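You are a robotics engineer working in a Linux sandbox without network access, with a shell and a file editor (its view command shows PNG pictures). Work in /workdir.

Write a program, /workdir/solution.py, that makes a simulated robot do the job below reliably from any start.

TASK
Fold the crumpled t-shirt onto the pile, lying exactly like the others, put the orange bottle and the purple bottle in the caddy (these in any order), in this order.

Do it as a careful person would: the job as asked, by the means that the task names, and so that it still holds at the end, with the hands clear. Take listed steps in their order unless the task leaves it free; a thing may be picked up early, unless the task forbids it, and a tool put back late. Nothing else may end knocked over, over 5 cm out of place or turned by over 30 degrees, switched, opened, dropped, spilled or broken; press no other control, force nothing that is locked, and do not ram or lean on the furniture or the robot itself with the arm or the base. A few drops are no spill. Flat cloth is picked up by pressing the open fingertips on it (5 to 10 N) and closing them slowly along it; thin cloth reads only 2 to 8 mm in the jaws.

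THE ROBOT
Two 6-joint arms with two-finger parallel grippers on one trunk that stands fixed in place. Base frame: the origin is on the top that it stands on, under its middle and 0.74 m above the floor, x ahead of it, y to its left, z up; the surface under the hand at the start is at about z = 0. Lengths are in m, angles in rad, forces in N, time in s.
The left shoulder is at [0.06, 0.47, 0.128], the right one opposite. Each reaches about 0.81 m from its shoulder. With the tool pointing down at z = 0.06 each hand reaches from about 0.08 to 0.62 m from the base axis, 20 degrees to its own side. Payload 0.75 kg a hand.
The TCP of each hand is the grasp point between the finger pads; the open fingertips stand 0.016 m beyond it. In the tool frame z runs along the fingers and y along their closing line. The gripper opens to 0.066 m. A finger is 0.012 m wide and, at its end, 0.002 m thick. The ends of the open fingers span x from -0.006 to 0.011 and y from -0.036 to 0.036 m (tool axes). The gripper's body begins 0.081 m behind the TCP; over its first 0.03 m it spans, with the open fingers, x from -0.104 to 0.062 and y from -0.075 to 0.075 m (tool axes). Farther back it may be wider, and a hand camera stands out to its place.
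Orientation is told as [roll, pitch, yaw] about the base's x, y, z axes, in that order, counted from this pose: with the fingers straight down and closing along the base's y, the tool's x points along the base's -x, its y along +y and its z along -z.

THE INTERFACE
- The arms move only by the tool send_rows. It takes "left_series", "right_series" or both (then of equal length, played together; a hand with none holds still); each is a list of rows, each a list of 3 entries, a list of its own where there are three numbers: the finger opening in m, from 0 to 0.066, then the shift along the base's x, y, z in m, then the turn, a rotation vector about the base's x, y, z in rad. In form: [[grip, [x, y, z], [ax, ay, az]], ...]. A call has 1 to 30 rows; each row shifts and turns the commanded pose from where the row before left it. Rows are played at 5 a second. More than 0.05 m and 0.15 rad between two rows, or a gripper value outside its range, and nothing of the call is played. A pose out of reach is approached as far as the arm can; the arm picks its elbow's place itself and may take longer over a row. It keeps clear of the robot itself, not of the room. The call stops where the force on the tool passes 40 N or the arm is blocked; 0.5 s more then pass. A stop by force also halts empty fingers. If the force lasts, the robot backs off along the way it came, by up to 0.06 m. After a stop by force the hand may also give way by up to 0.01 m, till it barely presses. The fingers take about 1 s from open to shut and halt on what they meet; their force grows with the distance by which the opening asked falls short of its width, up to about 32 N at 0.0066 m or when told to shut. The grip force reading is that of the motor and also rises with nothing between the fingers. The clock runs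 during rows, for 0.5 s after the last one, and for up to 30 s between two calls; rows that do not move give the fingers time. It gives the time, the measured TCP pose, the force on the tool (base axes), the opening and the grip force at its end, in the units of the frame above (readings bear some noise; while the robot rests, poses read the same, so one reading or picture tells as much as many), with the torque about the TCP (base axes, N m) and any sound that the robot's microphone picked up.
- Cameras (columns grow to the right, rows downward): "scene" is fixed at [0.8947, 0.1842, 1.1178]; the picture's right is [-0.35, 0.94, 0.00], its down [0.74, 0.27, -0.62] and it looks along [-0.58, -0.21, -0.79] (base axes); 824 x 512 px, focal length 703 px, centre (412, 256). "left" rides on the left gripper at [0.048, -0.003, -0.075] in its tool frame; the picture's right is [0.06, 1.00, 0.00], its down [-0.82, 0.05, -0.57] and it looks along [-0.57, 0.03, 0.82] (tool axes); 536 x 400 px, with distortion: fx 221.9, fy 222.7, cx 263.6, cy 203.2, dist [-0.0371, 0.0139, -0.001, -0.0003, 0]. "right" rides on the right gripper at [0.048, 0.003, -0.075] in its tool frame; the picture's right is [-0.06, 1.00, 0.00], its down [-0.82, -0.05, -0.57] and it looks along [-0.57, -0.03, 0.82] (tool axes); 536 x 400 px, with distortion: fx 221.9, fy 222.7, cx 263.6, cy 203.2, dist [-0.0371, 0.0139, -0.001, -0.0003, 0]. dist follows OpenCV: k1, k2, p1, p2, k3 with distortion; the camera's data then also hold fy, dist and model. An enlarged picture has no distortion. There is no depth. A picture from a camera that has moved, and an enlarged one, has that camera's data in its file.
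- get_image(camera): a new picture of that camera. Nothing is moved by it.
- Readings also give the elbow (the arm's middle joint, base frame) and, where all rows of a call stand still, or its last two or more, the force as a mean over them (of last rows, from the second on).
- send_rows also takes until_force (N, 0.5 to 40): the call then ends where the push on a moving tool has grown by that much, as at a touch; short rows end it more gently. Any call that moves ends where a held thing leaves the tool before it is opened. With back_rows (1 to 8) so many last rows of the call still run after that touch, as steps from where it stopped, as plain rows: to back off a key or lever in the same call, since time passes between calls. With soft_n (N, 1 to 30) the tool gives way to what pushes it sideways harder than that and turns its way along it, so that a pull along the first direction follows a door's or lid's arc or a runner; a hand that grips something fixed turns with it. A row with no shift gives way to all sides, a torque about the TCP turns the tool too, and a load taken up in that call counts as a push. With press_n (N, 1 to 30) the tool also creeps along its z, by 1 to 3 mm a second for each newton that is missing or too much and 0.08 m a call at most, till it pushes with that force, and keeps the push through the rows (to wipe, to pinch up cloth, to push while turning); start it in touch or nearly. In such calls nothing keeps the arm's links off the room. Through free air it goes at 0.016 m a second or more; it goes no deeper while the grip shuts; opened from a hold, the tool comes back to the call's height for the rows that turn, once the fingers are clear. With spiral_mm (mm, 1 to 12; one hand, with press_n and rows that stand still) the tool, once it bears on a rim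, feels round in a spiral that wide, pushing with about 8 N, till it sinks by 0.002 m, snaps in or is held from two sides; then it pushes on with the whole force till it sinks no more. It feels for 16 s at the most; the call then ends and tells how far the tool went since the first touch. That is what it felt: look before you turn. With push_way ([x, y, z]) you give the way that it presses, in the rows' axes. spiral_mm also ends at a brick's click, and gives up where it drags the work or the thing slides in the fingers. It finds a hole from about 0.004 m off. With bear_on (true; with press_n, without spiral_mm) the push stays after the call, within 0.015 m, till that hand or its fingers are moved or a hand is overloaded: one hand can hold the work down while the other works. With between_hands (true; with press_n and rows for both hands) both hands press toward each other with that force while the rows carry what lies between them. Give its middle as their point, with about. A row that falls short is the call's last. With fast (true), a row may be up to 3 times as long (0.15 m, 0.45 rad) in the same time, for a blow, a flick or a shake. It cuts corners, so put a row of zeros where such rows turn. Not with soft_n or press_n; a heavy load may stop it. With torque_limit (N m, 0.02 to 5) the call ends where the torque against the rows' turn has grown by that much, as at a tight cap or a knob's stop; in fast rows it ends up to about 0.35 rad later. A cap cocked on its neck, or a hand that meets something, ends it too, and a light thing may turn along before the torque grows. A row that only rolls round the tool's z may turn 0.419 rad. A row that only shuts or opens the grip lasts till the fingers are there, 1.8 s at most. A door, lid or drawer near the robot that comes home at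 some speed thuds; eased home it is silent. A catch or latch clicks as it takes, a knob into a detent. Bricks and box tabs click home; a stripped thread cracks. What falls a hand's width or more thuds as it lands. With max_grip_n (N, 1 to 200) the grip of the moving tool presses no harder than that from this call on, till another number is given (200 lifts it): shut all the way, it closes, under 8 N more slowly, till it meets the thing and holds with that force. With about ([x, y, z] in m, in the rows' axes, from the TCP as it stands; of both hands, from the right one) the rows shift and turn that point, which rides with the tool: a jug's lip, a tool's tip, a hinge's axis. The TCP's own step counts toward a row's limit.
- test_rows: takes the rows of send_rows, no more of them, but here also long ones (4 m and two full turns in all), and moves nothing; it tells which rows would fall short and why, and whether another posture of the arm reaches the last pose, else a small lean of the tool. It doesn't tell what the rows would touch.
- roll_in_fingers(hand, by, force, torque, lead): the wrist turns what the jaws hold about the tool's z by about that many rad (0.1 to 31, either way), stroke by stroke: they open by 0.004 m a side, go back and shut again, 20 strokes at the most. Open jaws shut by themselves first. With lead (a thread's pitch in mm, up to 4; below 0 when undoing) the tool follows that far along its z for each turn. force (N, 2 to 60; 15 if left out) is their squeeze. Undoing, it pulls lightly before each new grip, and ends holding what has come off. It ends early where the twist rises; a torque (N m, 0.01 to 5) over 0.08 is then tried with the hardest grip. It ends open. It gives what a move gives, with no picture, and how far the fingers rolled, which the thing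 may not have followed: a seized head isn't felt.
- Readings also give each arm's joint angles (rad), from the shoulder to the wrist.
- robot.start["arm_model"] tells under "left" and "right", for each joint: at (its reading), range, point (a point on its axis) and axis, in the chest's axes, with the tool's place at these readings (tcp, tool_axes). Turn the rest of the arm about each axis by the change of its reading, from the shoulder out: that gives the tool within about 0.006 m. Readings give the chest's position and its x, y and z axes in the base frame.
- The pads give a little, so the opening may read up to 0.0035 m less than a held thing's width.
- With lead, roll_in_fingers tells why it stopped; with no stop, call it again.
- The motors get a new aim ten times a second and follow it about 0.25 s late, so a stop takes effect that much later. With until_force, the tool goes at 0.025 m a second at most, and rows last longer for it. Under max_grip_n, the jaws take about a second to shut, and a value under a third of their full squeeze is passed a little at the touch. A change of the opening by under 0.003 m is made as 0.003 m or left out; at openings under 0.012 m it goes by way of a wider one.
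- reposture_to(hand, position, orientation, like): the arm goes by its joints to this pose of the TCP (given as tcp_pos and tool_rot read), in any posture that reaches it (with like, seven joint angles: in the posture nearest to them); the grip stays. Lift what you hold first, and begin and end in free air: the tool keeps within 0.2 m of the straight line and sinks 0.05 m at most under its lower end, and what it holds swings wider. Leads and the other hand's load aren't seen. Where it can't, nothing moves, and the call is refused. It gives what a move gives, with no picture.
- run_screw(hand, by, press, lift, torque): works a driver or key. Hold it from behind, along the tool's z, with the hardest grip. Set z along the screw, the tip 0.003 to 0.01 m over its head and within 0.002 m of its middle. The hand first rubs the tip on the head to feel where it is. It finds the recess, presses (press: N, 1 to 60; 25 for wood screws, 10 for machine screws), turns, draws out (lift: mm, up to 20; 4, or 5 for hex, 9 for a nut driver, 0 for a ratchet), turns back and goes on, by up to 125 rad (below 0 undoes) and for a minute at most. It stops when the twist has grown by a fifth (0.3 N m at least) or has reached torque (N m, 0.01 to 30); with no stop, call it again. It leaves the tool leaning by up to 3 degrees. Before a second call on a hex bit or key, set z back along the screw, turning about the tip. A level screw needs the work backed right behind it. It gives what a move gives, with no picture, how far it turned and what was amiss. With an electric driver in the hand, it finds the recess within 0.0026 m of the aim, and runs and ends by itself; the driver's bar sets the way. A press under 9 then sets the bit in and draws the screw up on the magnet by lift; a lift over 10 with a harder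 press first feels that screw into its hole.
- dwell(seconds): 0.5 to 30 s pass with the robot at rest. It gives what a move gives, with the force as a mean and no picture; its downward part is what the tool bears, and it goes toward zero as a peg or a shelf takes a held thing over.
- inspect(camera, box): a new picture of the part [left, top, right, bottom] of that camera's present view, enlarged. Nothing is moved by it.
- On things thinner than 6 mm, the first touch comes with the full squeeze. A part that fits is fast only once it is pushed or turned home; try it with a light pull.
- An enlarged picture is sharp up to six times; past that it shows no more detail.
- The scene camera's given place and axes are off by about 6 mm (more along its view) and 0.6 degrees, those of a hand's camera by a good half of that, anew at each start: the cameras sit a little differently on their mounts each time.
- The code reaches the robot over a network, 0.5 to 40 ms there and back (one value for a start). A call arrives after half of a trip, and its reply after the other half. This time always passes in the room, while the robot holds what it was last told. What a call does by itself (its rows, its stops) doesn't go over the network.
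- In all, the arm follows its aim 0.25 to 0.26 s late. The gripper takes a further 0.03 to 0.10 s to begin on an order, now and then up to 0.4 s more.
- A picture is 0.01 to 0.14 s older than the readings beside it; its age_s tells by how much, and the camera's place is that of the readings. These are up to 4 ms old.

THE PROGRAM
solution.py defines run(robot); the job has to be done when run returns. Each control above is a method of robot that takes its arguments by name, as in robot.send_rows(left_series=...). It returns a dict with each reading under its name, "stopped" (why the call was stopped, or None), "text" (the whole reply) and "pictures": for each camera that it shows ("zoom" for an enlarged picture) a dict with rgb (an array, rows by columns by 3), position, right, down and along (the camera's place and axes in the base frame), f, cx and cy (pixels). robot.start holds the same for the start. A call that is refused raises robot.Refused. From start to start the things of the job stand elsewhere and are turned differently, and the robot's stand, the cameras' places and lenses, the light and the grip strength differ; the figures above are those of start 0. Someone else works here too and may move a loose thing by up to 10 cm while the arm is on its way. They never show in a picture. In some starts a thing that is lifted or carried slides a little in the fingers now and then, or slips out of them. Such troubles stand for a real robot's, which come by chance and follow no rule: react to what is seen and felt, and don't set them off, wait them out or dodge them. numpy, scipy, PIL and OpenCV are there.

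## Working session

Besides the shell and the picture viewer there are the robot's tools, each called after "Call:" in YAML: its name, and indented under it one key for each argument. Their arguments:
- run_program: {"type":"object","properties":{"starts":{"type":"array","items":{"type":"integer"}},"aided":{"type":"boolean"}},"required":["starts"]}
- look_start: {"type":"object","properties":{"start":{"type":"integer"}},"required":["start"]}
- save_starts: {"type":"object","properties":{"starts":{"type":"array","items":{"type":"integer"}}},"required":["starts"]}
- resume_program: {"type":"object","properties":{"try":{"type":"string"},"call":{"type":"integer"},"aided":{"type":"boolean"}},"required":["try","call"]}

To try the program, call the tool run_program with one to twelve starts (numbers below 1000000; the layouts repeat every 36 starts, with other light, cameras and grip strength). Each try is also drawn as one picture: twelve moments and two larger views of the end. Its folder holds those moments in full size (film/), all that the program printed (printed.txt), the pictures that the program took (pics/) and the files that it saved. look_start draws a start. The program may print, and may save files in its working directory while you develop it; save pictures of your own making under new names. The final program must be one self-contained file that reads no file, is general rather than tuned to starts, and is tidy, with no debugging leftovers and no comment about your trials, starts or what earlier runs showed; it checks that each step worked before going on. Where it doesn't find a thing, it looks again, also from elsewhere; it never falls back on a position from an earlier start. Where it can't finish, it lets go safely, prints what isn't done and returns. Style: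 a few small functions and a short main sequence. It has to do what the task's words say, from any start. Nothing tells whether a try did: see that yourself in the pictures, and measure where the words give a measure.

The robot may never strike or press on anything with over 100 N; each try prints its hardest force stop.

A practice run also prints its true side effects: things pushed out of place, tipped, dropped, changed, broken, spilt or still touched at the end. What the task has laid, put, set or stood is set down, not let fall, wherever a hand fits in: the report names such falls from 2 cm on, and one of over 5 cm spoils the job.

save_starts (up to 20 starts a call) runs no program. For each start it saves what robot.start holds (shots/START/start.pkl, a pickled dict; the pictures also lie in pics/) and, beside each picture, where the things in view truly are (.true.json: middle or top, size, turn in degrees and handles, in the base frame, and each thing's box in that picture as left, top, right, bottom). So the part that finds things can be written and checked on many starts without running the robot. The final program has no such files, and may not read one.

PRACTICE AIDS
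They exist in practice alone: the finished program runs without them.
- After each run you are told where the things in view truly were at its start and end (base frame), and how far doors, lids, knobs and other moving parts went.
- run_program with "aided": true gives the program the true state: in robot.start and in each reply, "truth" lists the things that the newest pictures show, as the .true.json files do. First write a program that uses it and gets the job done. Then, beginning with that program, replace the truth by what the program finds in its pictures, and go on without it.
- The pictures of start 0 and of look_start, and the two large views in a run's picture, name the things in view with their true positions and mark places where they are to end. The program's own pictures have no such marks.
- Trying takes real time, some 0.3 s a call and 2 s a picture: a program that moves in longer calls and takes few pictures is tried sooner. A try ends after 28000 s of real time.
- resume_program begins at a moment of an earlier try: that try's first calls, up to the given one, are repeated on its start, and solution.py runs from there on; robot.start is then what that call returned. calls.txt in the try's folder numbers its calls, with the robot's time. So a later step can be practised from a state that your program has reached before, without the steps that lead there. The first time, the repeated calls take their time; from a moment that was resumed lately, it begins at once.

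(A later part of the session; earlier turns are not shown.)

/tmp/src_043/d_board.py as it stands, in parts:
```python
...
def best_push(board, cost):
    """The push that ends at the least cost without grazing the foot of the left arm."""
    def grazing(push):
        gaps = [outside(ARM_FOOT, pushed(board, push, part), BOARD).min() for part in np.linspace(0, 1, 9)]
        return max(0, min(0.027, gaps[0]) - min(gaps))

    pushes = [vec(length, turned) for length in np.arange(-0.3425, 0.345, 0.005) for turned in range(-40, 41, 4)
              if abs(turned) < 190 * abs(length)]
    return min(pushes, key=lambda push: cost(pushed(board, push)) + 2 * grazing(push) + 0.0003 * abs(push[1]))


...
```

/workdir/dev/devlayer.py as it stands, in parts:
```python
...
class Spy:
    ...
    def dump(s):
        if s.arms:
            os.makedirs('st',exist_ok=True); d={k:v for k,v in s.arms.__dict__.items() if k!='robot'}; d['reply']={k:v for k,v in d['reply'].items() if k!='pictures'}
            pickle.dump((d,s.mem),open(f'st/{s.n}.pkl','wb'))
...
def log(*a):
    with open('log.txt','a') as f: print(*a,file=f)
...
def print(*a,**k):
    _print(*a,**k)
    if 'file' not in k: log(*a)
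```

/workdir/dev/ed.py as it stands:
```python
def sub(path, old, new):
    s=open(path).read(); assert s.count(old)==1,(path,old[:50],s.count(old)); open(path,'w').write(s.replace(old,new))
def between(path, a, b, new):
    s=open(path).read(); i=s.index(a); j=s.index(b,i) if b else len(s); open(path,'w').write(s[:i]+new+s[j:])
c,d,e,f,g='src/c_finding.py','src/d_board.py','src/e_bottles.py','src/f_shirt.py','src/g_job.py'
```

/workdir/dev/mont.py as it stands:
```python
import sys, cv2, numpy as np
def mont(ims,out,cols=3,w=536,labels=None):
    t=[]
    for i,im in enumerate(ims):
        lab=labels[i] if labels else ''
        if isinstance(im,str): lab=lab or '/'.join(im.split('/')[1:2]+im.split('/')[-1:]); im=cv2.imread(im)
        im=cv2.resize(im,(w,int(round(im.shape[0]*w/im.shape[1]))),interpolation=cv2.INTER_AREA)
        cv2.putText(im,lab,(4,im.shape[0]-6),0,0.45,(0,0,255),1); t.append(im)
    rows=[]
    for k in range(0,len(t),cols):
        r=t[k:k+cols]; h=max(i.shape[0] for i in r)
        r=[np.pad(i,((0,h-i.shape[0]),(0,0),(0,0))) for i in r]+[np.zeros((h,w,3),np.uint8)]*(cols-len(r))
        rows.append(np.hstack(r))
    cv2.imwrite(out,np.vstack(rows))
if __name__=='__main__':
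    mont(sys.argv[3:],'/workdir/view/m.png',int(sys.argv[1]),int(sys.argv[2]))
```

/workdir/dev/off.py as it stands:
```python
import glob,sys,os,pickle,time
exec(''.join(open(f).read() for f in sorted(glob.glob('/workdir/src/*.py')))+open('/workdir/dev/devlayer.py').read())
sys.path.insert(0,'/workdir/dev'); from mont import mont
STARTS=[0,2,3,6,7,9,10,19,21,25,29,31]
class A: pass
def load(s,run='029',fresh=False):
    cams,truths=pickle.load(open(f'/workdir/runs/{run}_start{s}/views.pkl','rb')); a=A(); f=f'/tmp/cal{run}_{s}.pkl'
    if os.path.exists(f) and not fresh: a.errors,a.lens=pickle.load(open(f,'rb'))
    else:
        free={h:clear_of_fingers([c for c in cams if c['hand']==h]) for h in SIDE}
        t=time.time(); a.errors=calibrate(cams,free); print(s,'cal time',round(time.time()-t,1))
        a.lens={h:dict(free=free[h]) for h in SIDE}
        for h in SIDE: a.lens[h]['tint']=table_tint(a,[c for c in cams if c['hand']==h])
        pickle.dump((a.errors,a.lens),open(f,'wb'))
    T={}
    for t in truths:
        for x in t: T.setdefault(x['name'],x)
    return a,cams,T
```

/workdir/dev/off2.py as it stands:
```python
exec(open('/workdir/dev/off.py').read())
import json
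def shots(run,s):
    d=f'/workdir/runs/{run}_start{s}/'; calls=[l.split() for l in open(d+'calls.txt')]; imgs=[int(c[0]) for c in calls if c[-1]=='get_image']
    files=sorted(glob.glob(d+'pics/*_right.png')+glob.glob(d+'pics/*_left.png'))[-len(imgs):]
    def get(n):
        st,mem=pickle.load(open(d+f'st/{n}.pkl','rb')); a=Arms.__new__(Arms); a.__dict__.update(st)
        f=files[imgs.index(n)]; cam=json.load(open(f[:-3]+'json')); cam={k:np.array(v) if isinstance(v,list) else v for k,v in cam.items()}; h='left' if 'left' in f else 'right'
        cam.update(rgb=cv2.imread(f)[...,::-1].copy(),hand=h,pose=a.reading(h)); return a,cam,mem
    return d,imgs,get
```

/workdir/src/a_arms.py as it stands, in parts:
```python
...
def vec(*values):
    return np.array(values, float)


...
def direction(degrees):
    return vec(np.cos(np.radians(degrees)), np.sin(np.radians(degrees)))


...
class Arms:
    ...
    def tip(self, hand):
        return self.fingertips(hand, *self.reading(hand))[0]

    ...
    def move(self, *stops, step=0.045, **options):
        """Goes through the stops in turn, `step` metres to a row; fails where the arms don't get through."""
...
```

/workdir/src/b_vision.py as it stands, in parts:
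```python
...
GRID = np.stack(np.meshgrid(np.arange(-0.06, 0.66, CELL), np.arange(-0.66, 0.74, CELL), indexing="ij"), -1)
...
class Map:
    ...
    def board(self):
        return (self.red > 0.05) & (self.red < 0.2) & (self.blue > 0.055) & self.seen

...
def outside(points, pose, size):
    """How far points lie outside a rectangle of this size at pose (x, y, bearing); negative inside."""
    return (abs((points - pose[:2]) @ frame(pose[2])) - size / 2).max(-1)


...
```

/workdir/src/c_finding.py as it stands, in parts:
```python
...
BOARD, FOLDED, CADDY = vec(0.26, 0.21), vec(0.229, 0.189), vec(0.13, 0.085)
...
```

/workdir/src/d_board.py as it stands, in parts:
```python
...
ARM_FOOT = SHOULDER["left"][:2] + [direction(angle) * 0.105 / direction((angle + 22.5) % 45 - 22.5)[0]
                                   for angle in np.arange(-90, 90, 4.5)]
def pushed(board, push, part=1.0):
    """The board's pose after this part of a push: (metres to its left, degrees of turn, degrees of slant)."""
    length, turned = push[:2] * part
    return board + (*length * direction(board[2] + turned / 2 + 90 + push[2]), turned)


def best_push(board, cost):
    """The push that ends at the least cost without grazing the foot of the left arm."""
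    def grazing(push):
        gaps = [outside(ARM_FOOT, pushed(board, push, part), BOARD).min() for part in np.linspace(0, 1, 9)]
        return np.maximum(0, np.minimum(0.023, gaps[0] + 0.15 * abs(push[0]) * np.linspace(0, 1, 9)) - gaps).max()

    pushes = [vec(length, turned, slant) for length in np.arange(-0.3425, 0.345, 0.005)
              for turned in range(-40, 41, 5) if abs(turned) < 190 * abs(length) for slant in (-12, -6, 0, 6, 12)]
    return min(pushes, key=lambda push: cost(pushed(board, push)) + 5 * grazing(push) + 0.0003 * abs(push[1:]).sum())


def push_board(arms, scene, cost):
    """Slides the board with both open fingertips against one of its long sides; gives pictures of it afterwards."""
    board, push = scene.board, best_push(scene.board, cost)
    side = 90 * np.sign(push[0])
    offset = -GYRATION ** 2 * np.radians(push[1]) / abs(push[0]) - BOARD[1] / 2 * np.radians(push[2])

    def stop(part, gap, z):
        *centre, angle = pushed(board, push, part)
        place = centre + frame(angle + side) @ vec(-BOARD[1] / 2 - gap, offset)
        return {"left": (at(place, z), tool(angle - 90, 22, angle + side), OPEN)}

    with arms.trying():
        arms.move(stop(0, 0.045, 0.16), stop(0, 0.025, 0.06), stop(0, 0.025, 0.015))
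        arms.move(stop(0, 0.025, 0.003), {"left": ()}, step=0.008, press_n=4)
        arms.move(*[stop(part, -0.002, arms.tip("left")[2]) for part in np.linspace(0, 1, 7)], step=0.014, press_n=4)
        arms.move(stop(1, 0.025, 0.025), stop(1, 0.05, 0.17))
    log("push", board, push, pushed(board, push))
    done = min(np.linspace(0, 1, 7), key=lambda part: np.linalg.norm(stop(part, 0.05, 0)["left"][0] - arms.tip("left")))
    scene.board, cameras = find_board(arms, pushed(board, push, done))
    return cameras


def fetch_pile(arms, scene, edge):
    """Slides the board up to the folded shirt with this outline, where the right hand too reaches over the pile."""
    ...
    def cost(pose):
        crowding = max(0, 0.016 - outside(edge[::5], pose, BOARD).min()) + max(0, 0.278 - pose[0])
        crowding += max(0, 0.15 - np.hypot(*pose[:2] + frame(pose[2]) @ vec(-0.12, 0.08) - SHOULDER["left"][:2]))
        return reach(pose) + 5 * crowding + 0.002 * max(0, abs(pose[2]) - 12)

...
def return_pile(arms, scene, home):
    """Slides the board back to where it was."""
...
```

```bash
cd /workdir; for s in 133 137; do echo == $s; grep '^push\|^back\|push_board\|^> l\|Look' runs/051_start$s/log.txt | sed 's/np.float64//g; s/ w=[0-9]*//' | cut -c1-150; done; grep -h -A3 '"shirt board"' -r shots/25 --include=*.true.json | head -5; python3 - <<'E'
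import pickle
for s in (133,137):
    c,t=pickle.load(open(f'/workdir/runs/051_start{s}/views.pkl','rb'))
    for n in range(2,40):
        pass
import glob,json
for s in (25,29):
  for f in glob.glob(f'/workdir/runs/0*_start{s}/views.pkl')[:1]:
    print([(x['name'],x['centre'],x['yaw']) for t in pickle.load(open(f,'rb'))[1] for x in t or () if 'board' in x['name'] or 'folded' in x['name']])
E
```

```text
== 133
[145] fetch_pile.push_board:614 t=209.7 | l [291 665  20] F[1 1 3] g0.0659 
[146] fetch_pile.push_board:615 t=211.0 | l [293 662   2] F[-3  2 24] g0.0659 
[147] fetch_pile.push_board:616 t=216.7 | l [345 358  10] F[-4  1  3] g0.0659 
[148] fetch_pile.push_board:617 t=218.2 | l [364 398 163] F[ 0  1 -3] g0.0659 
push [0.3   0.533 7.484] [ -0.282 -20.      6.   ] [  0.317   0.251 -12.516]
> lay {'left': array([0.21 , 0.078]), 'right': array([ 0.198, -0.078])} [  0.309   0.263 -16.09 ] [-0.11  -0.093  0.11   0.093] [0.07  0.003]
> laid [ 0.002 -0.002  0.643] [-0.116 -0.098  0.129  0.105] [ 0.065 -0.002]
back [  0.311   0.261 -15.446] [0.3   0.533 7.484]
[168] return_pile.push_board:614 t=260.7 | l [304 129  17] F[ 1 -1  3] g0.0659 
[169] return_pile.push_board:615 t=261.9 | l [303 129   2] F[ 0 -2 18] g0.0659 
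[170] return_pile.push_board:616 t=267.6 | l [344 426   2] F[ 4 -4 -1] g0.0659 
[171] return_pile.push_board:617 t=269.1 | l [347 381 165] F[ 0 -1 -2] g0.0659 
push [  0.311   0.261 -15.446] [ 0.273 15.     6.   ] [ 0.32   0.533 -0.446]
back [0.358 0.542 1.653] [0.3   0.533 7.484]
[176] return_pile.push_board:614 t=280.1 | l [323 674  18] F[0 0 2] g0.0659 
[177] return_pile.push_board:615 t=281.2 | l [323 670   2] F[-1  2 19] g0.0659 
[178] return_pile.push_board:616 t=283.3 | l [308 619   4] F[2 6 0] g0.0659 
[179] return_pile.push_board:617 t=284.9 | l [307 662 164] F[ 0  1 -2] g0.0659 
push [0.358 0.542 1.653] [ -0.027   5.    -12.   ] [0.354 0.514 6.653]
back [0.362 0.517 8.174] [0.3   0.533 7.484]
[184] return_pile.push_board:614 t=295.8 | l [400 392  19] F[ 0 -2  2] g0.0659 
[185] return_pile.push_board:615 t=296.9 | l [402 393   1] F[-1 -2 11] g0.0659 
[186] return_pile.push_board:616 t=299.1 | l [384 449   2] F[ 5 -4  0] g0.0659 
[187] return_pile.push_board:617 t=300.6 | l [389 406 164] F[ 0  0 -3] g0.0659 
push [0.362 0.517 8.174] [ 0.038  0.    12.   ] [0.349 0.552 8.174]
back [ 0.353  0.561 10.103] [0.3   0.533 7.484]
== 137
[146] fetch_pile.push_board:614 t=210.5 | l [302 683  20] F[0 1 2] g0.0657 
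[147] fetch_pile.push_board:615 t=211.8 | l [301 680   3] F[-2  2 26] g0.0661 
[148] fetch_pile.push_board:616 t=217.6 | l [345 343  11] F[-4  2  6] g0.0657 
[149] fetch_pile.push_board:617 t=219.1 | l [366 380 159] F[ 0 -1 -2] g0.0657 
push [0.302 0.549 6.605] [ -0.307 -25.      6.   ] [  0.303   0.242 -18.395]
> lay {'left': array([0.207, 0.067]), 'right': array([ 0.203, -0.067])} [  0.294   0.262 -20.413] [-0.113 -0.093  0.113  0.093] [0.071 0.003]
> laid [ 0.005  0.014 -0.074] [-0.119 -0.103  0.124  0.092] [ 0.057 -0.003]
back [  0.299   0.276 -20.487] [0.302 0.549 6.605]
[169] return_pile.push_board:614 t=262.1 | l [286 143  15] F[0 0 1] g0.0661 
[170] return_pile.push_board:615 t=263.3 | l [288 142   1] F[-2  0 15] g0.0661 
[171] return_pile.push_board:616 t=269.0 | l [375 458   0] F[ 5 -2  0] g0.0661 
[172] return_pile.push_board:617 t=270.5 | l [388 415 165] F[ 1  0 -2] g0.0661 
push [  0.299   0.276 -20.487] [ 0.278 35.     0.   ] [ 0.314  0.553 14.513]
back [ 0.312  0.559 14.25 ] [0.302 0.549 6.605]
back [ 0.312  0.559 14.25 ] [0.302 0.549 6.605]
back [ 0.312  0.559 14.25 ] [0.302 0.549 6.605]
[('folded t-shirt', [0.303, 0.536, 0.039], 98.0), ('folded t-shirt', [0.294, 0.527, 0.018], 97.0), ('shirt board', [0.3, 0.533, 0.004], 97.0)]
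[('folded t-shirt', [0.299, 0.553, 0.039], 98.0), ('folded t-shirt', [0.289, 0.545, 0.018], 96.0), ('shirt board', [0.295, 0.55, 0.004], 97.0)]
```

```bash
cd /workdir; python3 dev/mont.py 4 380 /tmp/cmp_051_122_101.png /tmp/cmp_051_137_115.png /tmp/cmp_048_16_103.png /tmp/cmp_048_16_176.png runs/051_start122/top101.png runs/051_start137/top115.png runs/048_start16/top103.png runs/048_start16/top176.png; cat > /tmp/pp.py <<'E'
import glob,re,numpy as np
exec(open('/workdir/dev/off.py').read())
rows=[]
for d in sorted(glob.glob('runs/048_start*')+glob.glob('runs/051_start*')):
    L=open(d+'/log.txt').read().split('\n'); num=lambda s:np.array(re.findall(r'-?\d+\.?\d*',s),float)
    for i,l in enumerate(L):
        if l.startswith('push '):
            a=num(l); b,p=a[:3],a[3:6]; nx=[x for x in L[i+1:] if x.startswith(('back','push','> lay'))]
            if not nx: continue
            if nx[0].startswith('> lay'):
                bk=[x for x in nx if x.startswith('push')]
                if not bk: continue
                act=num(bk[0])[:3]
            else: act=num(nx[0])[:3]
            hs=[num(re.search(r'\| l (.*?) g',x).group(1)) for x in L[i-4:i] if 'push_board' in x]
            e=act-pushed(b,p); rows.append((b,p,act))
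            print(d[5:].replace('_start',' '),b[:2],int(b[2]),p[0],p[1:].astype(int),'err',(e[:2]*1000).astype(int),int(e[2]),'z',int(hs[1][2]),int(hs[2][2]),'Fz',int(hs[1][5]),int(hs[2][5]))
pickle.dump(rows,open('/tmp/pushes.pkl','wb'))
E
python3 /tmp/pp.py
```

```text
048 101 [0.295 0.547] 6 -0.257 [-25  12] err [-49  14] -1 z 3 3 Fz 27 7
048 101 [0.274 0.306] -19 0.243 [ 25 -12] err [-49  -2] 0 z 2 1 Fz 17 6
048 13 [0.346 0.524] -14 -0.257 [0 0] err [ 2 -3] 0 z 3 5 Fz 17 0
048 13 [0.282 0.272] -14 0.258 [0 0] err [3 6] 0 z 0 2 Fz 16 2
048 15 [0.323 0.562] 2 -0.287 [-15   0] err [-3  0] -1 z 2 5 Fz 16 -2
048 15 [0.292 0.276] -14 0.288 [15  0] err [9 6] 0 z 0 1 Fz 10 1
048 18 [0.347 0.526] 24 -0.242 [-35 -12] err [ 45 -10] 0 z 1 3 Fz 20 0
048 18 [0.37  0.275] -11 0.253 [35  0] err [0 6] 0 z 1 0 Fz 16 3
048 72 [0.356 0.556] 0 -0.212 [-10  -6] err [19 -5] -1 z 2 4 Fz 17 0
048 72 [0.333 0.343] -11 0.213 [10  0] err [-1 -1] 4 z 2 6 Fz 18 4
048 74 [0.316 0.508] 9 -0.252 [-25   6] err [-27   4] -1 z 4 3 Fz 22 6
048 74 [0.301 0.261] -17 0.248 [25  0] err [3 4] 0 z 1 1 Fz 16 1
048 82 [0.347 0.512] 9 -0.197 [-20 -12] err [ 37 -11] -1 z 5 4 Fz 22 2
048 82 [0.343 0.308] -11 0.203 [20  0] err [11  7] 1 z 1 2 Fz 16 1
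048 86 [0.336 0.416] -19 -0.157 [5 0] err [-4 -4] -1 z 3 3 Fz 20 -1
048 86 [0.286 0.261] -15 0.163 [-5  0] err [3 5] 0 z -1 0 Fz 13 -1
048 92 [0.301 0.422] -14 -0.137 [ 0 12] err [-4  7] 0 z 2 9 Fz 17 3
048 92 [0.289 0.293] -15 0.128 [0 0] err [4 7] 0 z 1 1 Fz 13 2
048 97 [0.301 0.534] 7 -0.247 [-20   6] err [-28   4] -1 z 2 4 Fz 24 19
048 97 [0.287 0.292] -13 0.243 [20 -6] err [-10  11] 2 z 1 2 Fz 16 4
051 108 [0.357 0.556] 0 -0.302 [-15  -6] err [29 -6] 0 z 3 4 Fz 17 0
051 108 [0.312 0.257] -16 0.303 [15  0] err [6 7] 0 z 2 2 Fz 18 0
051 112 [0.325 0.428] -13 -0.187 [0 0] err [ 5 11] -1 z 4 12 Fz 21 6
051 112 [0.287 0.258] -14 0.173 [5 0] err [4 5] 0 z 1 2 Fz 16 0
051 115 [0.355 0.543] 9 -0.312 [-20 -12] err [15  8] -2 z 4 10 Fz 21 2
051 115 [0.301 0.247] -13 0.303 [20 -6] err [-16   3] 0 z 2 2 Fz 14 0
051 120 [0.332 0.489] 1 -0.247 [-15  -6] err [20 -6] 0 z 3 3 Fz 21 7
051 120 [0.301 0.241] -13 0.248 [15  0] err [ 8 11] 3 z 0 1 Fz 16 0
051 129 [0.32  0.543] 2 -0.312 [-15   0] err [1 9] -2 z 1 10 Fz 22 4
051 129 [0.295 0.242] -15 0.303 [20  0] err [-2  4] 0 z 2 1 Fz 14 1
051 131 [0.345 0.426] 14 -0.182 [-25 -12] err [23 -6] 0 z 3 7 Fz 20 0
051 131 [0.336 0.24 ] -11 0.188 [20  0] err [10  7] 0 z -1 1 Fz 14 3
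051 133 [0.3   0.533] 7 -0.282 [-20   6] err [-6  9] -2 z 2 10 Fz 24 3
051 133 [0.311 0.261] -15 0.273 [15  6] err [37  8] 2 z 2 2 Fz 18 -1
051 133 [0.358 0.542] 1 -0.027 [  5 -12] err [7 1] 1 z 2 4 Fz 19 0
051 133 [0.362 0.517] 8 0.038 [ 0 12] err [4 8] 1 z 1 2 Fz 11 0
051 137 [0.302 0.549] 6 -0.307 [-25   6] err [-3 33] -2 z 3 11 Fz 26 6
051 137 [0.299 0.276] -20 0.278 [35  0] err [-1  5] 0 z 1 0 Fz 15 0
051 139 [0.359 0.543] -24 -0.297 [15 12] err [-55  11] -4 z 1 8 Fz 19 10
051 139 [0.276 0.259] -14 0.298 [-5  0] err [2 4] 0 z -1 1 Fz 10 -2
051 141 [0.33  0.516] 4 -0.262 [-15  -6] err [23 -2] -2 z 3 2 Fz 24 -1
051 141 [0.315 0.254] -12 0.263 [15  0] err [7 6] 0 z 2 0 Fz 17 2
051 143 [0.322 0.562] -11 -0.318 [ 5 12] err [-68  13] -2 z 1 4 Fz 20 -2
051 143 [0.27  0.258] -8 0.308 [ 0 -6] err [-28  11] 0 z 1 0 Fz 16 -1
```

View /workdir/view/m.png

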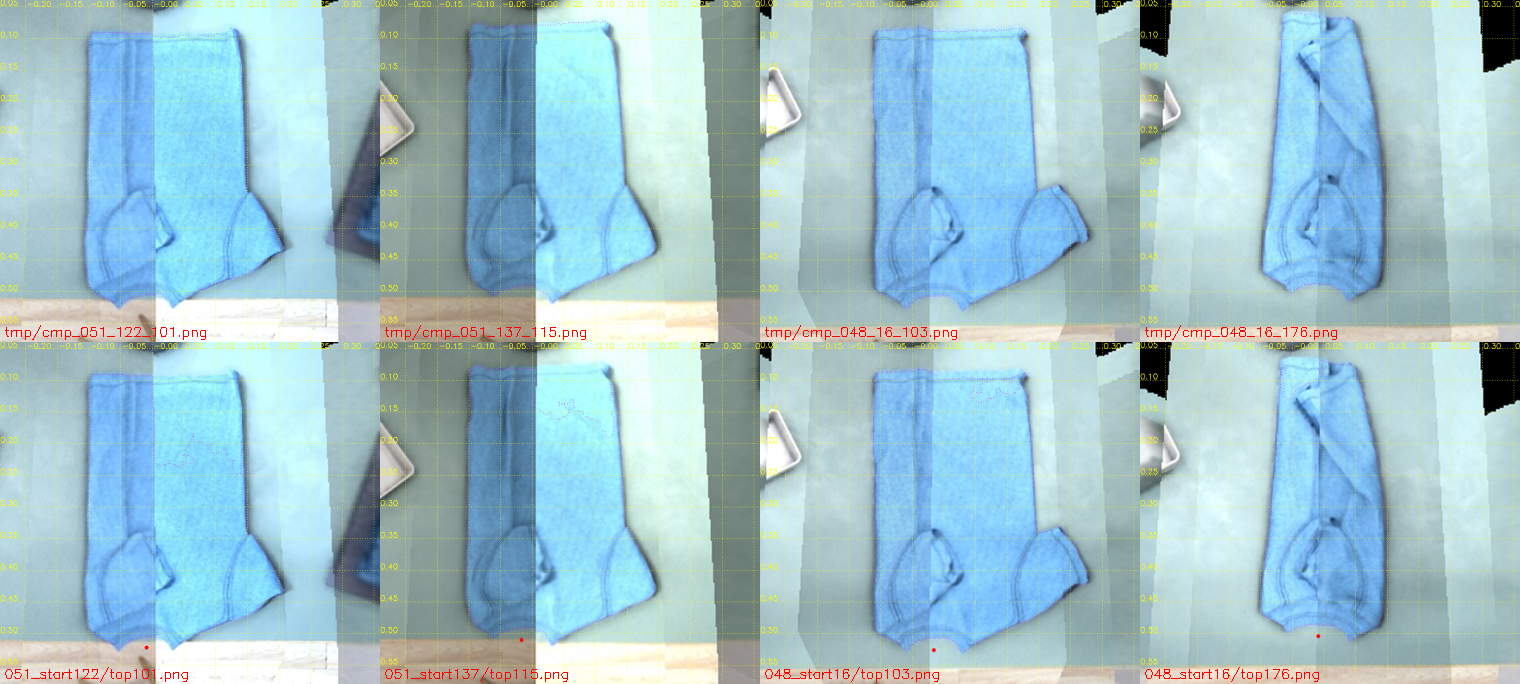

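```bash
cd /workdir; cat /tmp/p.py; cat > /tmp/ed1.py <<'E'
exec(open('dev/ed.py').read())
sub(d,'''(metres to its left, degrees of turn, degrees of slant)."""
    length, turned = push[:2] * part
    return board + (*length * direction(board[2] + turned / 2 + 90 + push[2]), turned)''','''(metres to its left, degrees of turn)."""
    length, turned = push * part
    return board + (*length * direction(board[2] + turned / 2 + 90), turned)''')
sub(d,'''    pushes = [vec(length, turned, slant) for length in np.arange(-0.3425, 0.345, 0.005)
              for turned in range(-40, 41, 5) if abs(turned) < 190 * abs(length) for slant in (-12, -6, 0, 6, 12)]
''','''    pushes = [vec(length, turned) for length in np.arange(-0.3425, 0.345, 0.005)
              for turned in range(-40, 41, 2) if abs(turned) < 190 * abs(length)]
''')
sub(d,'0.0003 * abs(push[1:]).sum())','0.0003 * abs(push[1]))')
sub(d,' - BOARD[1] / 2 * np.radians(push[2])\n','\n')
between(d,'        arms.move(stop(0, 0.025, 0.003)','        arms.move(stop(1, 0.025','''        arms.move(stop(0, 0.025, 0.004), step=0.008)
        arms.move(*4 * [{"left": ()}], *[stop(part, -0.002, arms.tip("left")[2]) for part in np.linspace(0, 1, 7)],
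                  step=0.014, press_n=4, push_way=[0, 0, -1])
''')
E
python3 /tmp/ed1.py; cat src/d_board.py | sed -n 1,50p
```

```text
exec(open('/workdir/dev/off2.py').read())
B=pickle.load(open('/tmp/boards.pkl','rb'))
def gap(b,p): return round(min(outside(ARM_FOOT, pushed(b,p,t), BOARD).min() for t in np.linspace(0.15,1,20))*1000)
def push_board(arms,b,p):
    print('   ',p,'gap',gap(b,p),'->',pushed(b,p),'off %.3f'%(-GYRATION ** 2 * np.radians(p[1]) / abs(p[0]) - BOARD[1] / 2 * np.radians(p[2])),end=''); return pushed(b,p),None
def log(*a): pass
y=float(sys.argv[1])
edge=GRID[abs(outside(GRID,vec(0.41,y,0),vec(0.23,0.18)))<0.001]
for s in sorted(B):
    print(s,B[s],end=''); t=time.time()
    try:
        b,_=fetch_pile(None,B[s],edge); return_pile(None,b,B[s])
    except Failed as e: print(e,end='')
    print()
print(time.time()-t)


# ---------------------------------------------------------------- sliding the pile

GYRATION = 0.13
ARM_FOOT = SHOULDER["left"][:2] + [direction(angle) * 0.105 / direction((angle + 22.5) % 45 - 22.5)[0]
                                   for angle in np.arange(-90, 90, 4.5)]


def pushed(board, push, part=1.0):
    """The board's pose after this part of a push: (metres to its left, degrees of turn)."""
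    length, turned = push * part
    return board + (*length * direction(board[2] + turned / 2 + 90), turned)


def best_push(board, cost):
    """The push that ends at the least cost without grazing the foot of the left arm."""
    def grazing(push):
        gaps = [outside(ARM_FOOT, pushed(board, push, part), BOARD).min() for part in np.linspace(0, 1, 9)]
        return np.maximum(0, np.minimum(0.023, gaps[0] + 0.15 * abs(push[0]) * np.linspace(0, 1, 9)) - gaps).max()

    pushes = [vec(length, turned) for length in np.arange(-0.3425, 0.345, 0.005)
              for turned in range(-40, 41, 2) if abs(turned) < 190 * abs(length)]
    return min(pushes, key=lambda push: cost(pushed(board, push)) + 5 * grazing(push) + 0.0003 * abs(push[1]))


def push_board(arms, scene, cost):
    """Slides the board with both open fingertips against one of its long sides; gives pictures of it afterwards."""
    board, push = scene.board, best_push(scene.board, cost)
    side = 90 * np.sign(push[0])
    offset = -GYRATION ** 2 * np.radians(push[1]) / abs(push[0])

    def stop(part, gap, z):
        *centre, angle = pushed(board, push, part)
        place = centre + frame(angle + side) @ vec(-BOARD[1] / 2 - gap, offset)
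        return {"left": (at(place, z), tool(angle - 90, 22, angle + side), OPEN)}

    with arms.trying():
        arms.move(stop(0, 0.045, 0.16), stop(0, 0.025, 0.06), stop(0, 0.025, 0.015))
        arms.move(stop(0, 0.025, 0.004), step=0.008)
        arms.move(*4 * [{"left": ()}], *[stop(part, -0.002, arms.tip("left")[2]) for part in np.linspace(0, 1, 7)],
                  step=0.014, press_n=4, push_way=[0, 0, -1])
        arms.move(stop(1, 0.025, 0.025), stop(1, 0.05, 0.17))
    log("push", board, push, pushed(board, push))
    done = min(np.linspace(0, 1, 7), key=lambda part: np.linalg.norm(stop(part, 0.05, 0)["left"][0] - arms.tip("left")))
    scene.board, cameras = find_board(arms, pushed(board, push, done))
    return cameras


def fetch_pile(arms, scene, edge):
```

```bash
cd /workdir; sed -i 's/step=0.014, press_n=4, push_way/step=0.016, press_n=4, push_way/' src/d_board.py; cat > /tmp/p.py <<'E'
exec(open('/workdir/dev/off2.py').read())
import types
B=pickle.load(open('/tmp/boards.pkl','rb'))
def gap(b,p): return round(min(outside(ARM_FOOT, pushed(b,p,t), BOARD).min() for t in np.linspace(0.15,1,20))*1000)
def push_board(arms,scene,cost):
    b=scene.board; p=best_push(b,cost); scene.board=pushed(b,p)+(0.004,0.004*(p[0]>0),-1)
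    print('  ',np.round(p,2),'gap',gap(b,p),'->',np.round(scene.board,2),end='')
def log(*a): pass
y=float(sys.argv[1])
edge=GRID[abs(outside(GRID,vec(0.41,y,0),vec(0.23,0.18)))<0.001]
for s in sorted(B):
    print(s,np.round(B[s],2),end=''); t=time.time(); sc=types.SimpleNamespace(board=B[s])
    try:
        fetch_pile(None,sc,edge); return_pile(None,sc,B[s])
    except Failed as e: print(e,end='')
    print(' off',int(np.hypot(*sc.board[:2]-B[s][:2])*1000))
print(time.time()-t)
E
python3 /tmp/p.py -0.015 | sed 's/  */ /g'
```

```text
0 [ 0.36 0.55 -0.51] [ -0.33 -12. ] gap 55 -> [ 0.32 0.22 -13.51] [ 0.33 14. ] gap 60 -> [ 0.37 0.56 -0.51] off 8
1 [ 0.34 0.5 -11. ] [-0.28 -2. ] gap 33 -> [ 0.29 0.22 -14. ] [0.28 6. ] gap 36 -> [ 0.35 0.5 -9. ] off 5
2 [0.32 0.51 9.2 ] [ -0.28 -24. ] gap 24 -> [ 0.31 0.23 -15.8 ] [ 0.28 26. ] gap 25 -> [0.33 0.51 9.2 ] off 8
3 [ 0.33 0.5 21. ] [ -0.27 -38. ] gap 25 -> [ 0.34 0.23 -18. ] [ 0.27 38. ] gap 26 -> [ 0.34 0.5 19. ] off 13
4 [ 0.32 0.43 -13. ] [-0.22 4. ] gap 19 -> [ 0.28 0.21 -10. ] [ 0.22 -2. ] gap 24 -> [ 0.33 0.43 -13. ] off 8
5 [ 0.37 0.46 -25. ] [-0.25 8. ] gap 43 -> [ 0.29 0.23 -18. ] [ 0.25 -4. ] gap 50 -> [ 0.38 0.47 -23. ] off 6
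6 [ 0.39 0.53 -14.94] [-0.31 0. ] gap 58 -> [ 0.31 0.23 -15.94] [0.31 2. ] gap 63 -> [ 0.4 0.54 -14.94] off 8
7 [0.36 0.54 8.94] [ -0.32 -24. ] gap 68 -> [ 0.35 0.23 -16.06] [ 0.32 26. ] gap 71 -> [0.37 0.55 8.94] off 8
8 [ 0.35 0.49 -21. ] [-0.28 12. ] gap 22 -> [ 0.28 0.22 -10. ] [ 0.28 -8. ] gap 26 -> [ 0.36 0.5 -19. ] off 6
9 [ 0.31 0.42 -10.36] [-0.22 6. ] gap 8 -> [ 0.28 0.21 -5.36] [ 0.22 -14. ] gap 22 -> [ 0.33 0.42 -20.36] off 26
10 [0.35 0.51 9.4 ] [ -0.29 -24. ] gap 58 -> [ 0.34 0.23 -15.6 ] [ 0.29 28. ] gap 53 -> [ 0.36 0.52 11.4 ] off 5
11 [0.39 0.53 2.44] [ -0.3 -18. ] gap 92 -> [ 0.36 0.23 -16.56] [ 0.3 22. ] gap 93 -> [0.39 0.53 4.44] off 5
12 [0.33 0.49 2. ] [ -0.27 -14. ] gap 34 -> [ 0.31 0.22 -13. ] [ 0.27 18. ] gap 31 -> [0.33 0.49 4. ] off 5
14 [ 0.33 0.42 -19. ] [-0.21 10. ] gap 23 -> [ 0.28 0.21 -10. ] [ 0.21 -6. ] gap 27 -> [ 0.33 0.43 -17. ] off 6
17 [ 0.33 0.47 16.58] [ -0.25 -28. ] gap 26 -> [ 0.35 0.22 -12.42] [ 0.25 28. ] gap 28 -> [ 0.34 0.48 14.58] off 13
19 [ 0.39 0.52 -16. ] [-0.3 -2. ] gap 62 -> [ 0.31 0.23 -19. ] [0.3 4. ] gap 67 -> [ 0.4 0.52 -16. ] off 8
20 [ 0.3 0.42 -15. ] [-0.23 20. ] gap -3 -> [0.29 0.19 4. ] [ 0.21 -32. ] gap 16 -> [ 0.33 0.41 -29. ] off 35
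21 [0.33 0.54 3. ] [ -0.32 -14. ] gap 34 -> [ 0.31 0.22 -12. ] [ 0.32 16. ] gap 38 -> [0.34 0.55 3. ] off 8
23 [ 0.34 0.43 15. ] [ -0.2 -28. ] gap 31 -> [ 0.35 0.22 -14. ] [ 0.21 30. ] gap 23 -> [ 0.35 0.44 15. ] off 11
25 [0.3 0.54 7.36] [ -0.31 -20. ] gap 8 -> [ 0.29 0.22 -13.64] [ 0.32 18. ] gap 23 -> [0.32 0.54 3.36] off 20
27 [ 0.36 0.51 17. ] [ -0.29 -30. ] gap 64 -> [ 0.38 0.22 -14. ] [ 0.29 34. ] gap 54 -> [ 0.37 0.51 19. ] off 4
29 [0.29 0.55 6.67] [ -0.33 -14. ] gap 1 -> [ 0.3 0.21 -8.33] [0.33 6. ] gap 23 -> [ 0.33 0.55 -3.33] [-0.01 2. ] gap 28 -> [ 0.33 0.54 -2.33] [0.01 2. ] gap 34 -> [ 0.34 0.55 -1.33]the pile is not back in its place off 45
31 [ 0.36 0.55 -24.31] [-0.34 28. ] gap 12 -> [0.3 0.21 2.69] [ 0.34 -24. ] gap 17 -> [ 0.36 0.55 -22.31] off 5
33 [0.33 0.52 5.28] [ -0.29 -18. ] gap 36 -> [ 0.32 0.23 -13.72] [ 0.29 22. ] gap 33 -> [0.33 0.52 7.28] off 5
35 [ 0.32 0.56 -11.5 ] [-0.34 10. ] gap -1 -> [ 0.29 0.22 -2.5 ] [ 0.34 -8. ] gap 5 -> [ 0.33 0.56 -11.5 ] off 7
2.4265923500061035
```

```bash
cd /workdir; cat > /tmp/p2.py <<'E'
exec(open('/workdir/dev/off2.py').read())
R=pickle.load(open('/tmp/pushes.pkl','rb'))
for b,p,a in R:
    q=p[:2]; g=[round(outside(ARM_FOOT, pushed(b,q,t), BOARD).min()*1000) for t in np.linspace(0,1,9)]
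    if min(g)<20: print(b,q,g,((a-pushed(b,q))*[1000,1000,1]).astype(int))
E
python3 /tmp/p2.py; grep -n -i "octag\|foot\|base plate" dev/*.py | head
```

```text
[0.295 0.547 6.755] [ -0.257 -25.   ] [3, 3, 4, 2, 1, 2, 4, 7, 11] [ 4 14 -1]
[  0.274   0.306 -19.347] [ 0.243 25.   ] [13, 9, 7, 6, 6, 7, 10, 10, 11] [  0 -14   0]
[0.316 0.508 9.315] [ -0.252 -25.   ] [18, 20, 24, 29, 30, 33, 36, 42, 48] [ 0  4 -1]
[  0.301   0.422 -14.958] [-0.137  0.   ] [3, 3, 3, 3, 3, 3, 3, 3, 3] [23  3  0]
[0.301 0.534 7.38 ] [ -0.247 -20.   ] [8, 8, 9, 12, 12, 13, 15, 18, 22] [-2  4 -1]
[  0.287   0.292 -13.865] [ 0.243 20.   ] [21, 17, 14, 12, 11, 12, 11, 10, 10] [14  8  2]
[0.3   0.533 7.484] [ -0.282 -20.   ] [6, 7, 9, 12, 12, 14, 18, 22, 33] [23  9 -2]
[0.302 0.549 6.605] [ -0.307 -25.   ] [10, 10, 11, 10, 10, 12, 16, 21, 32] [28 32 -2]
[  0.359   0.543 -24.841] [-0.297 15.   ] [26, 16, 7, 9, 11, 11, 9, 7, 20] [ 5  0 -4]
[  0.322   0.562 -11.575] [-0.318  5.   ] [9, 2, -1, 0, 0, 0, -1, 9, 26] [-1 10 -2]
[ 0.27   0.258 -8.615] [0.308 0.   ] [20, 5, -1, -1, -1, -1, -1, 2, 7] [2 5 0]
dev/e30.py:4:    foot=sum(hem_corners(edge).values())/2
dev/e30.py:6:        collar=collar_of(edge); angle=bearing(collar-foot); along,across=((edge-collar)@frame(angle)).T
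dev/e30.py:15:    collar=collar_of(edge); angle=bearing(collar-foot); along,across=((edge-collar)@frame(angle)).T
dev/e40.py:43:    foot=edge[edge[:,0]<edge[:,0].min()+0.04]; foot=(foot.max(0)+foot.min(0))/2; axes=frame(bearing(collar-foot))
dev/e44.py:34:    foot, collar = sum(hem_corners(edge).values()) / 2, collar_of(edge, sc.brink)
dev/e44.py:36:        fold_side(arms, edge, collar, frame(bearing(collar - foot)), near)
dev/e45.py:28:    foot, collar = sum(hem_corners(edge).values()) / 2, collar_of(edge, sc.brink)
dev/e45.py:30:        fold_side(arms, edge, collar, frame(bearing(collar - foot)), near)
dev/e46.py:27:    foot, collar = sum(hem_corners(edge).values()) / 2, collar_of(edge, sc.brink)
dev/e46.py:29:        fold_side(arms, edge, collar, frame(bearing(collar - foot)), near)
```

```bash
cd /workdir; sed -i 's/np.minimum(0.023, gaps/np.minimum(0.016, gaps/; s/return reach(pose) + 5 \* crowding/return max(reach(pose), 0.71) + 5 * crowding/' src/d_board.py; python3 /tmp/p.py 0.0 | sed 's/  */ /g'
```

```text
0 [ 0.36 0.55 -0.51] [ -0.31 -12. ] gap 54 -> [ 0.33 0.24 -13.51] [ 0.31 14. ] gap 60 -> [ 0.37 0.56 -0.51] off 8
1 [ 0.34 0.5 -11. ] [-0.26 0. ] gap 34 -> [ 0.3 0.24 -12. ] [0.26 4. ] gap 37 -> [ 0.35 0.5 -9. ] off 5
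2 [0.32 0.51 9.2 ] [ -0.28 -18. ] gap 24 -> [ 0.32 0.23 -9.8 ] [ 0.28 22. ] gap 19 -> [ 0.32 0.51 11.2 ] off 5
3 [ 0.33 0.5 21. ] [ -0.26 -34. ] gap 24 -> [ 0.35 0.24 -14. ] [ 0.26 36. ] gap 19 -> [ 0.34 0.5 21. ] off 8
4 [ 0.32 0.43 -13. ] [-0.19 2. ] gap 20 -> [ 0.28 0.24 -12. ] [0.19 2. ] gap 23 -> [ 0.32 0.43 -11. ] off 6
5 [ 0.37 0.46 -25. ] [-0.24 14. ] gap 43 -> [ 0.3 0.24 -12. ] [ 0.24 -10. ] gap 50 -> [ 0.38 0.47 -23. ] off 6
6 [ 0.39 0.53 -14.94] [-0.3 4. ] gap 58 -> [ 0.32 0.24 -11.94] [0.3 0. ] gap 64 -> [ 0.39 0.54 -12.94] off 5
7 [0.36 0.54 8.94] [ -0.3 -24. ] gap 68 -> [ 0.35 0.24 -16.06] [ 0.3 28. ] gap 66 -> [ 0.36 0.55 10.94] off 5
8 [ 0.35 0.49 -21. ] [-0.26 10. ] gap 22 -> [ 0.28 0.24 -12. ] [ 0.26 -6. ] gap 27 -> [ 0.36 0.5 -19. ] off 6
9 [ 0.31 0.42 -10.36] [-0.16 0. ] gap 11 -> [ 0.28 0.26 -11.36] [0.16 0. ] gap 17 -> [ 0.32 0.42 -12.36] off 11
10 [0.35 0.51 9.4 ] [ -0.27 -22. ] gap 58 -> [ 0.35 0.24 -13.6 ] [ 0.27 26. ] gap 53 -> [ 0.36 0.52 11.4 ] off 5
11 [0.39 0.53 2.44] [ -0.29 -16. ] gap 93 -> [ 0.37 0.24 -14.56] [ 0.29 20. ] gap 94 -> [0.39 0.53 4.44] off 5
12 [0.33 0.49 2. ] [-0.26 -8. ] gap 34 -> [ 0.32 0.23 -7. ] [ 0.26 12. ] gap 31 -> [0.33 0.49 4. ] off 5
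14 [ 0.33 0.42 -19. ] [-0.19 8. ] gap 23 -> [ 0.29 0.24 -12. ] [ 0.19 -4. ] gap 28 -> [ 0.33 0.43 -17. ] off 6
17 [ 0.33 0.47 16.58] [ -0.24 -28. ] gap 26 -> [ 0.35 0.24 -12.42] [ 0.24 30. ] gap 21 -> [ 0.34 0.48 16.58] off 8
19 [ 0.39 0.52 -16. ] [-0.29 4. ] gap 63 -> [ 0.33 0.24 -13. ] [0.29 0. ] gap 69 -> [ 0.4 0.52 -14. ] off 6
20 [ 0.3 0.42 -15. ] [-0.19 16. ] gap -2 -> [0.28 0.23 0. ] [ 0.18 -30. ] gap 13 -> [ 0.33 0.41 -31. ] off 32
21 [0.33 0.54 3. ] [ -0.31 -10. ] gap 34 -> [ 0.32 0.23 -8. ] [ 0.31 12. ] gap 38 -> [0.34 0.55 3. ] off 8
23 [ 0.34 0.43 15. ] [ -0.19 -28. ] gap 31 -> [ 0.35 0.24 -14. ] [ 0.19 32. ] gap 17 -> [ 0.35 0.43 17. ] off 6
25 [0.3 0.54 7.36] [ -0.3 -18. ] gap 8 -> [ 0.3 0.24 -11.64] [ 0.3 18. ] gap 17 -> [0.31 0.54 5.36] off 13
27 [ 0.36 0.51 17. ] [ -0.27 -32. ] gap 65 -> [ 0.37 0.24 -16. ] [ 0.27 36. ] gap 55 -> [ 0.37 0.51 19. ] off 5
29 [0.29 0.55 6.67] [ -0.31 -18. ] gap 1 -> [ 0.28 0.24 -12.33] [ 0.31 14. ] gap 16 -> [0.32 0.55 0.67] off 25
31 [ 0.36 0.55 -24.31] [-0.34 30. ] gap 13 -> [0.31 0.21 4.69] [ 0.34 -26. ] gap 18 -> [ 0.36 0.55 -22.31] off 5
33 [0.33 0.52 5.28] [ -0.28 -16. ] gap 36 -> [ 0.32 0.24 -11.72] [ 0.28 20. ] gap 33 -> [0.33 0.52 7.28] off 5
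35 [ 0.32 0.56 -11.5 ] [-0.34 14. ] gap 1 -> [0.3 0.22 1.5 ] [ 0.34 -14. ] gap 7 -> [ 0.33 0.56 -13.5 ] off 13
3.537661075592041
```

```bash
cd /workdir; sed -i 's/+ 5 \* grazing(push) + /+ 400 * grazing(push) ** 2 + /' src/d_board.py; python3 /tmp/p.py 0.0 | sed 's/  */ /g' | grep '^\(4\|8\|9\|20\|25\|29\|31\|35\) '; for s in 133 141 108 129 137; do echo == $s; grep -A12 'halve.pinch' runs/051_start$s/log.txt | grep 'truth\|carry_over\|pinch:8.3' | cut -c1-330| head -3;  grep 'lift_by_fold\|lay_on_pile' runs/051_start$s/log.txt | sed 's/ w=[0-9]*//' | cut -c1-140 | sed -n 3,8p; done
```

```text
4 [ 0.32 0.43 -13. ] [-0.19 2. ] gap 20 -> [ 0.28 0.24 -12. ] [0.19 2. ] gap 23 -> [ 0.32 0.43 -11. ] off 6
8 [ 0.35 0.49 -21. ] [-0.26 10. ] gap 22 -> [ 0.28 0.24 -12. ] [ 0.26 -6. ] gap 27 -> [ 0.36 0.5 -19. ] off 6
9 [ 0.31 0.42 -10.36] [-0.16 0. ] gap 11 -> [ 0.28 0.26 -11.36] [0.16 2. ] gap 15 -> [ 0.32 0.43 -10.36] off 8
20 [ 0.3 0.42 -15. ] [-0.19 16. ] gap -2 -> [0.28 0.23 0. ] [ 0.18 -26. ] gap 10 -> [ 0.33 0.42 -27. ] off 26
25 [0.3 0.54 7.36] [ -0.3 -18. ] gap 8 -> [ 0.3 0.24 -11.64] [ 0.3 18. ] gap 17 -> [0.31 0.54 5.36] off 13
29 [0.29 0.55 6.67] [ -0.31 -18. ] gap 1 -> [ 0.28 0.24 -12.33] [ 0.31 16. ] gap 14 -> [0.31 0.55 2.67] off 19
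31 [ 0.36 0.55 -24.31] [-0.33 24. ] gap 11 -> [ 0.29 0.23 -1.31] [ 0.33 -20. ] gap 15 -> [ 0.36 0.55 -22.31] off 5
35 [ 0.32 0.56 -11.5 ] [-0.34 16. ] gap 1 -> [0.3 0.22 3.5 ] [ 0.34 -16. ] gap 8 -> [ 0.33 0.56 -13.5 ] off 13
== 133
[130] halve.pinch:853 t=181.6 w=1864 | l [110  68   7] F[0 2 9] g0.0038 | r [110 -69   7] F[1 0 9] g0.0049 
[131] halve.carry_over:878 t=186.0 w=1950 | l [456  74  21] F[-6  4  2] g0.0036 | r [452 -74  20] F[-6 -4  2] g0.0044 
   truth [[0.5, -0.027, -0.02], [0.445, 0.039, 0.044], [0.454, 0.005, 0.014], [0.409, -0.037, 0.015]] neck [0.486, 0.012, -0.036] top 0.044 corners [[0.489, -0.099, -0.006], [0.49, 0.098, 0.002], [0.314, 0.095, 0.018], [0.325, -0.1, 0.028]]
[155] lift_by_fold.pinch:853 t=229.9 | l [328  74   9] F[ 1  1 10] g0.0061 | r [338 -82   8] F[0 0 8] g0.0059 
[156] stack.lift_by_fold:1044 t=233.6 | l [455  74 295] F[ 5 -4  1] g0.0059 | r [465 -76 292] F[6 6 3] g0.0055 
[157] stack.lay_on_pile:1060 t=237.3 | l [226 367 326] F[ 3 -2  2] g0.0059 | r [183 213 305] F[-1 -8 -5] g0.0055 
[158] stack.lay_on_pile:1062 t=241.5 | l [406 317  75] F[-3  0  0] g0.0059 | r [356 165  77] F[-3 -8  0] g0.0055 
[159] lay_on_pile.unroll:870 t=242.7 | l [413 316  76] F[-4  1  0] g0.0158 | r [358 168  76] F[ -5 -10  -1] g0.0156 
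[160] lay_on_pile.unroll:871 t=244.8 | l [460 300  91] F[-4  0  0] g0.0602 | r [406 153  91] F[-2 -7  0] g0.0599 
== 141
[115] halve.pinch:853 t=163.4 w=1723 | l [113  66   9] F[2 1 7] g0.0038 | r [113 -54   4] F[1 0 9] g0.0044 
[116] halve.carry_over:878 t=167.8 w=1885 | l [458  86  21] F[-5  4  1] g0.0036 | r [460 -48  19] F[-5 -4  2] g0.0036 
   truth [[0.5, -0.011, 0.032], [0.496, 0.025, 0.035], [0.451, -0.018, 0.023], [0.44, -0.059, 0.011]] neck [0.528, 0.018, 0.002] top 0.048 corners [[0.521, -0.069, 0.008], [0.528, 0.093, 0.008], [0.323, 0.104, 0.016], [0.319, -0.071, 0.013]]
[140] lift_by_fold.pinch:853 t=208.5 | l [337  89   8] F[0 0 9] g0.0065 | r [332 -42   7] F[0 1 8] g0.0065 
[141] stack.lift_by_fold:1044 t=211.9 | l [464  86 291] F[ 2 -2 -3] g0.0057 | r [458 -39 294] F[5 5 3] g0.0063 
[142] stack.lay_on_pile:1060 t=215.5 | l [220 345 330] F[ 2 -5  2] g0.0057 | r [188 209 318] F[ 0 -6 -4] g0.0063 
[143] stack.lay_on_pile:1062 t=219.7 | l [402 307  76] F[-3 -1  1] g0.0057 | r [384 172  82] F[-1 -2  0] g0.0063 
[144] lay_on_pile.unroll:870 t=225.4 | l [412 307  77] F[-3  1  0] g0.0158 | r [388 171  75] F[-4 -7  0] g0.0164 
[145] lay_on_pile.unroll:871 t=227.4 | l [459 296  89] F[-4  2 -1] g0.0601 | r [436 161  89] F[-3 -9  0] g0.0596 
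== 108
[114] halve.pinch:853 t=174.9 w=1905 | l [109  81   8] F[-1  0  9] g0.004 | r [111 -44   6] F[ 0 -3  8] g0.0043 
[115] halve.carry_over:878 t=179.3 w=1961 | l [458  86  22] F[-4  3  2] g0.0037 | r [446 -51  20] F[-6 -3  2] g0.0043 
   truth [[0.443, -0.01, 0.057], [0.448, 0.048, 0.052], [0.435, -0.034, 0.015], [0.433, -0.032, 0.01]] neck [0.509, 0.014, 0.002] top 0.057 corners [[0.497, -0.07, 0.009], [0.505, 0.102, 0.007], [0.313, 0.104, 0.017], [0.312, -0.069, 0.014]]
[139] lift_by_fold.pinch:853 t=219.8 | l [327  88  11] F[-1  3  8] g0.0057 | r [320 -45   6] F[ 0 -2  9] g0.005 
[140] stack.lift_by_fold:1044 t=223.2 | l [459  84 294] F[ 1 -1 -2] g0.0056 | r [449 -41 295] F[4 4 1] g0.005 
[141] stack.lay_on_pile:1060 t=226.7 | l [224 354 318] F[ 1 -1  1] g0.0056 | r [186 222 308] F[-1 -8 -4] g0.0048 
[142] stack.lay_on_pile:1062 t=230.9 | l [392 305  74] F[-4  1  1] g0.0056 | r [363 170  78] F[-2 -5  1] g0.0048 
[143] lay_on_pile.unroll:870 t=232.1 | l [400 302  75] F[-5  1  0] g0.0154 | r [366 173  75] F[ -4 -10  -1] g0.0158 
[144] lay_on_pile.unroll:871 t=234.2 | l [449 291  88] F[-4  1  0] g0.0598 | r [415 159  91] F[-4 -8 -1] g0.0601 
== 129
[114] halve.pinch:853 t=171.9 w=1889 | l [113  46   7] F[1 3 8] g0.0027 | r [105 -75   4] F[-1  1  9] g0.0029 
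[115] halve.carry_over:878 t=176.3 w=1948 | l [445  60  21] F[-5  3  0] g0.0025 | r [453 -72  19] F[-5 -3  1] g0.0029 
   truth [[0.448, -0.029, 0.053], [0.503, 0.01, 0.007], [0.437, -0.047, 0.015], [0.429, -0.035, 0.016]] neck [0.512, -0.003, 0.002] top 0.061 corners [[0.511, -0.082, 0.007], [0.5, 0.082, 0.019], [0.311, 0.067, 0.017], [0.316, -0.097, 0.011]]
[139] lift_by_fold.pinch:853 t=216.4 | l [321  56   9] F[-1  2  9] g0.0063 | r [321 -76   7] F[-1 -2 10] g0.0065 
[140] stack.lift_by_fold:1044 t=219.8 | l [450  50 291] F[ 2 -2 -2] g0.0053 | r [452 -77 292] F[2 2 0] g0.0063 
[141] stack.lay_on_pile:1060 t=223.6 | l [209 340 318] F[ 2 -1  2] g0.0053 | r [170 207 306] F[-1 -5 -2] g0.0063 
[142] stack.lay_on_pile:1062 t=227.8 | l [368 292  71] F[-4  2  0] g0.0053 | r [342 158  83] F[-1  0  1] g0.0063 
[143] lay_on_pile.unroll:870 t=233.5 | l [381 291  76] F[-3  0 -1] g0.0162 | r [347 159  71] F[-3 -7  0] g0.0162 
[144] lay_on_pile.unroll:871 t=235.5 | l [428 278  89] F[-4  1 -1] g0.0596 | r [394 150  90] F[0 3 2] g0.0601 
== 137
[131] halve.pinch:853 t=186.6 w=2044 | l [113  53   7] F[2 0 8] g0.0025 | r [108 -68   5] F[-1  0 10] g0.0049 
[132] halve.carry_over:878 t=190.9 w=2093 | l [442  64  20] F[-4  3  1] g0.0023 | r [444 -76  21] F[-5 -3  0] g0.0049 
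   truth [[0.43, -0.03, 0.041], [0.439, 0.033, 0.051], [0.46, 0.008, 0.013], [0.421, 0.038, 0.012]] neck [0.507, 0.003, 0.002] top 0.053 corners [[0.498, -0.09, 0.015], [0.504, 0.077, 0.003], [0.299, 0.078, 0.012], [0.309, -0.095, 0.018]]
[156] lift_by_fold.pinch:853 t=231.6 | l [315  56   8] F[0 4 8] g0.0063 | r [324 -75   8] F[ 2  0 11] g0.0067 
[157] stack.lift_by_fold:1044 t=235.2 | l [444  50 292] F[ 2 -2 -1] g0.0061 | r [448 -75 296] F[ 2  1 -1] g0.0061 
[158] stack.lay_on_pile:1060 t=239.0 | l [216 364 327] F[ 2 -1  1] g0.0061 | r [170 233 305] F[ 0 -7 -3] g0.0059 
[159] stack.lay_on_pile:1062 t=243.1 | l [388 299  76] F[-4  0  1] g0.0061 | r [342 169  87] F[0 1 3] g0.0059 
[160] lay_on_pile.unroll:870 t=244.2 | l [396 297  77] F[-3  0  1] g0.016 | r [346 169  70] F[ -5 -10  -2] g0.016 
[161] lay_on_pile.unroll:871 t=246.2 | l [441 279  89] F[-4  0 -2] g0.0603 | r [388 155  88] F[-2 -5  0] g0.0598 
```

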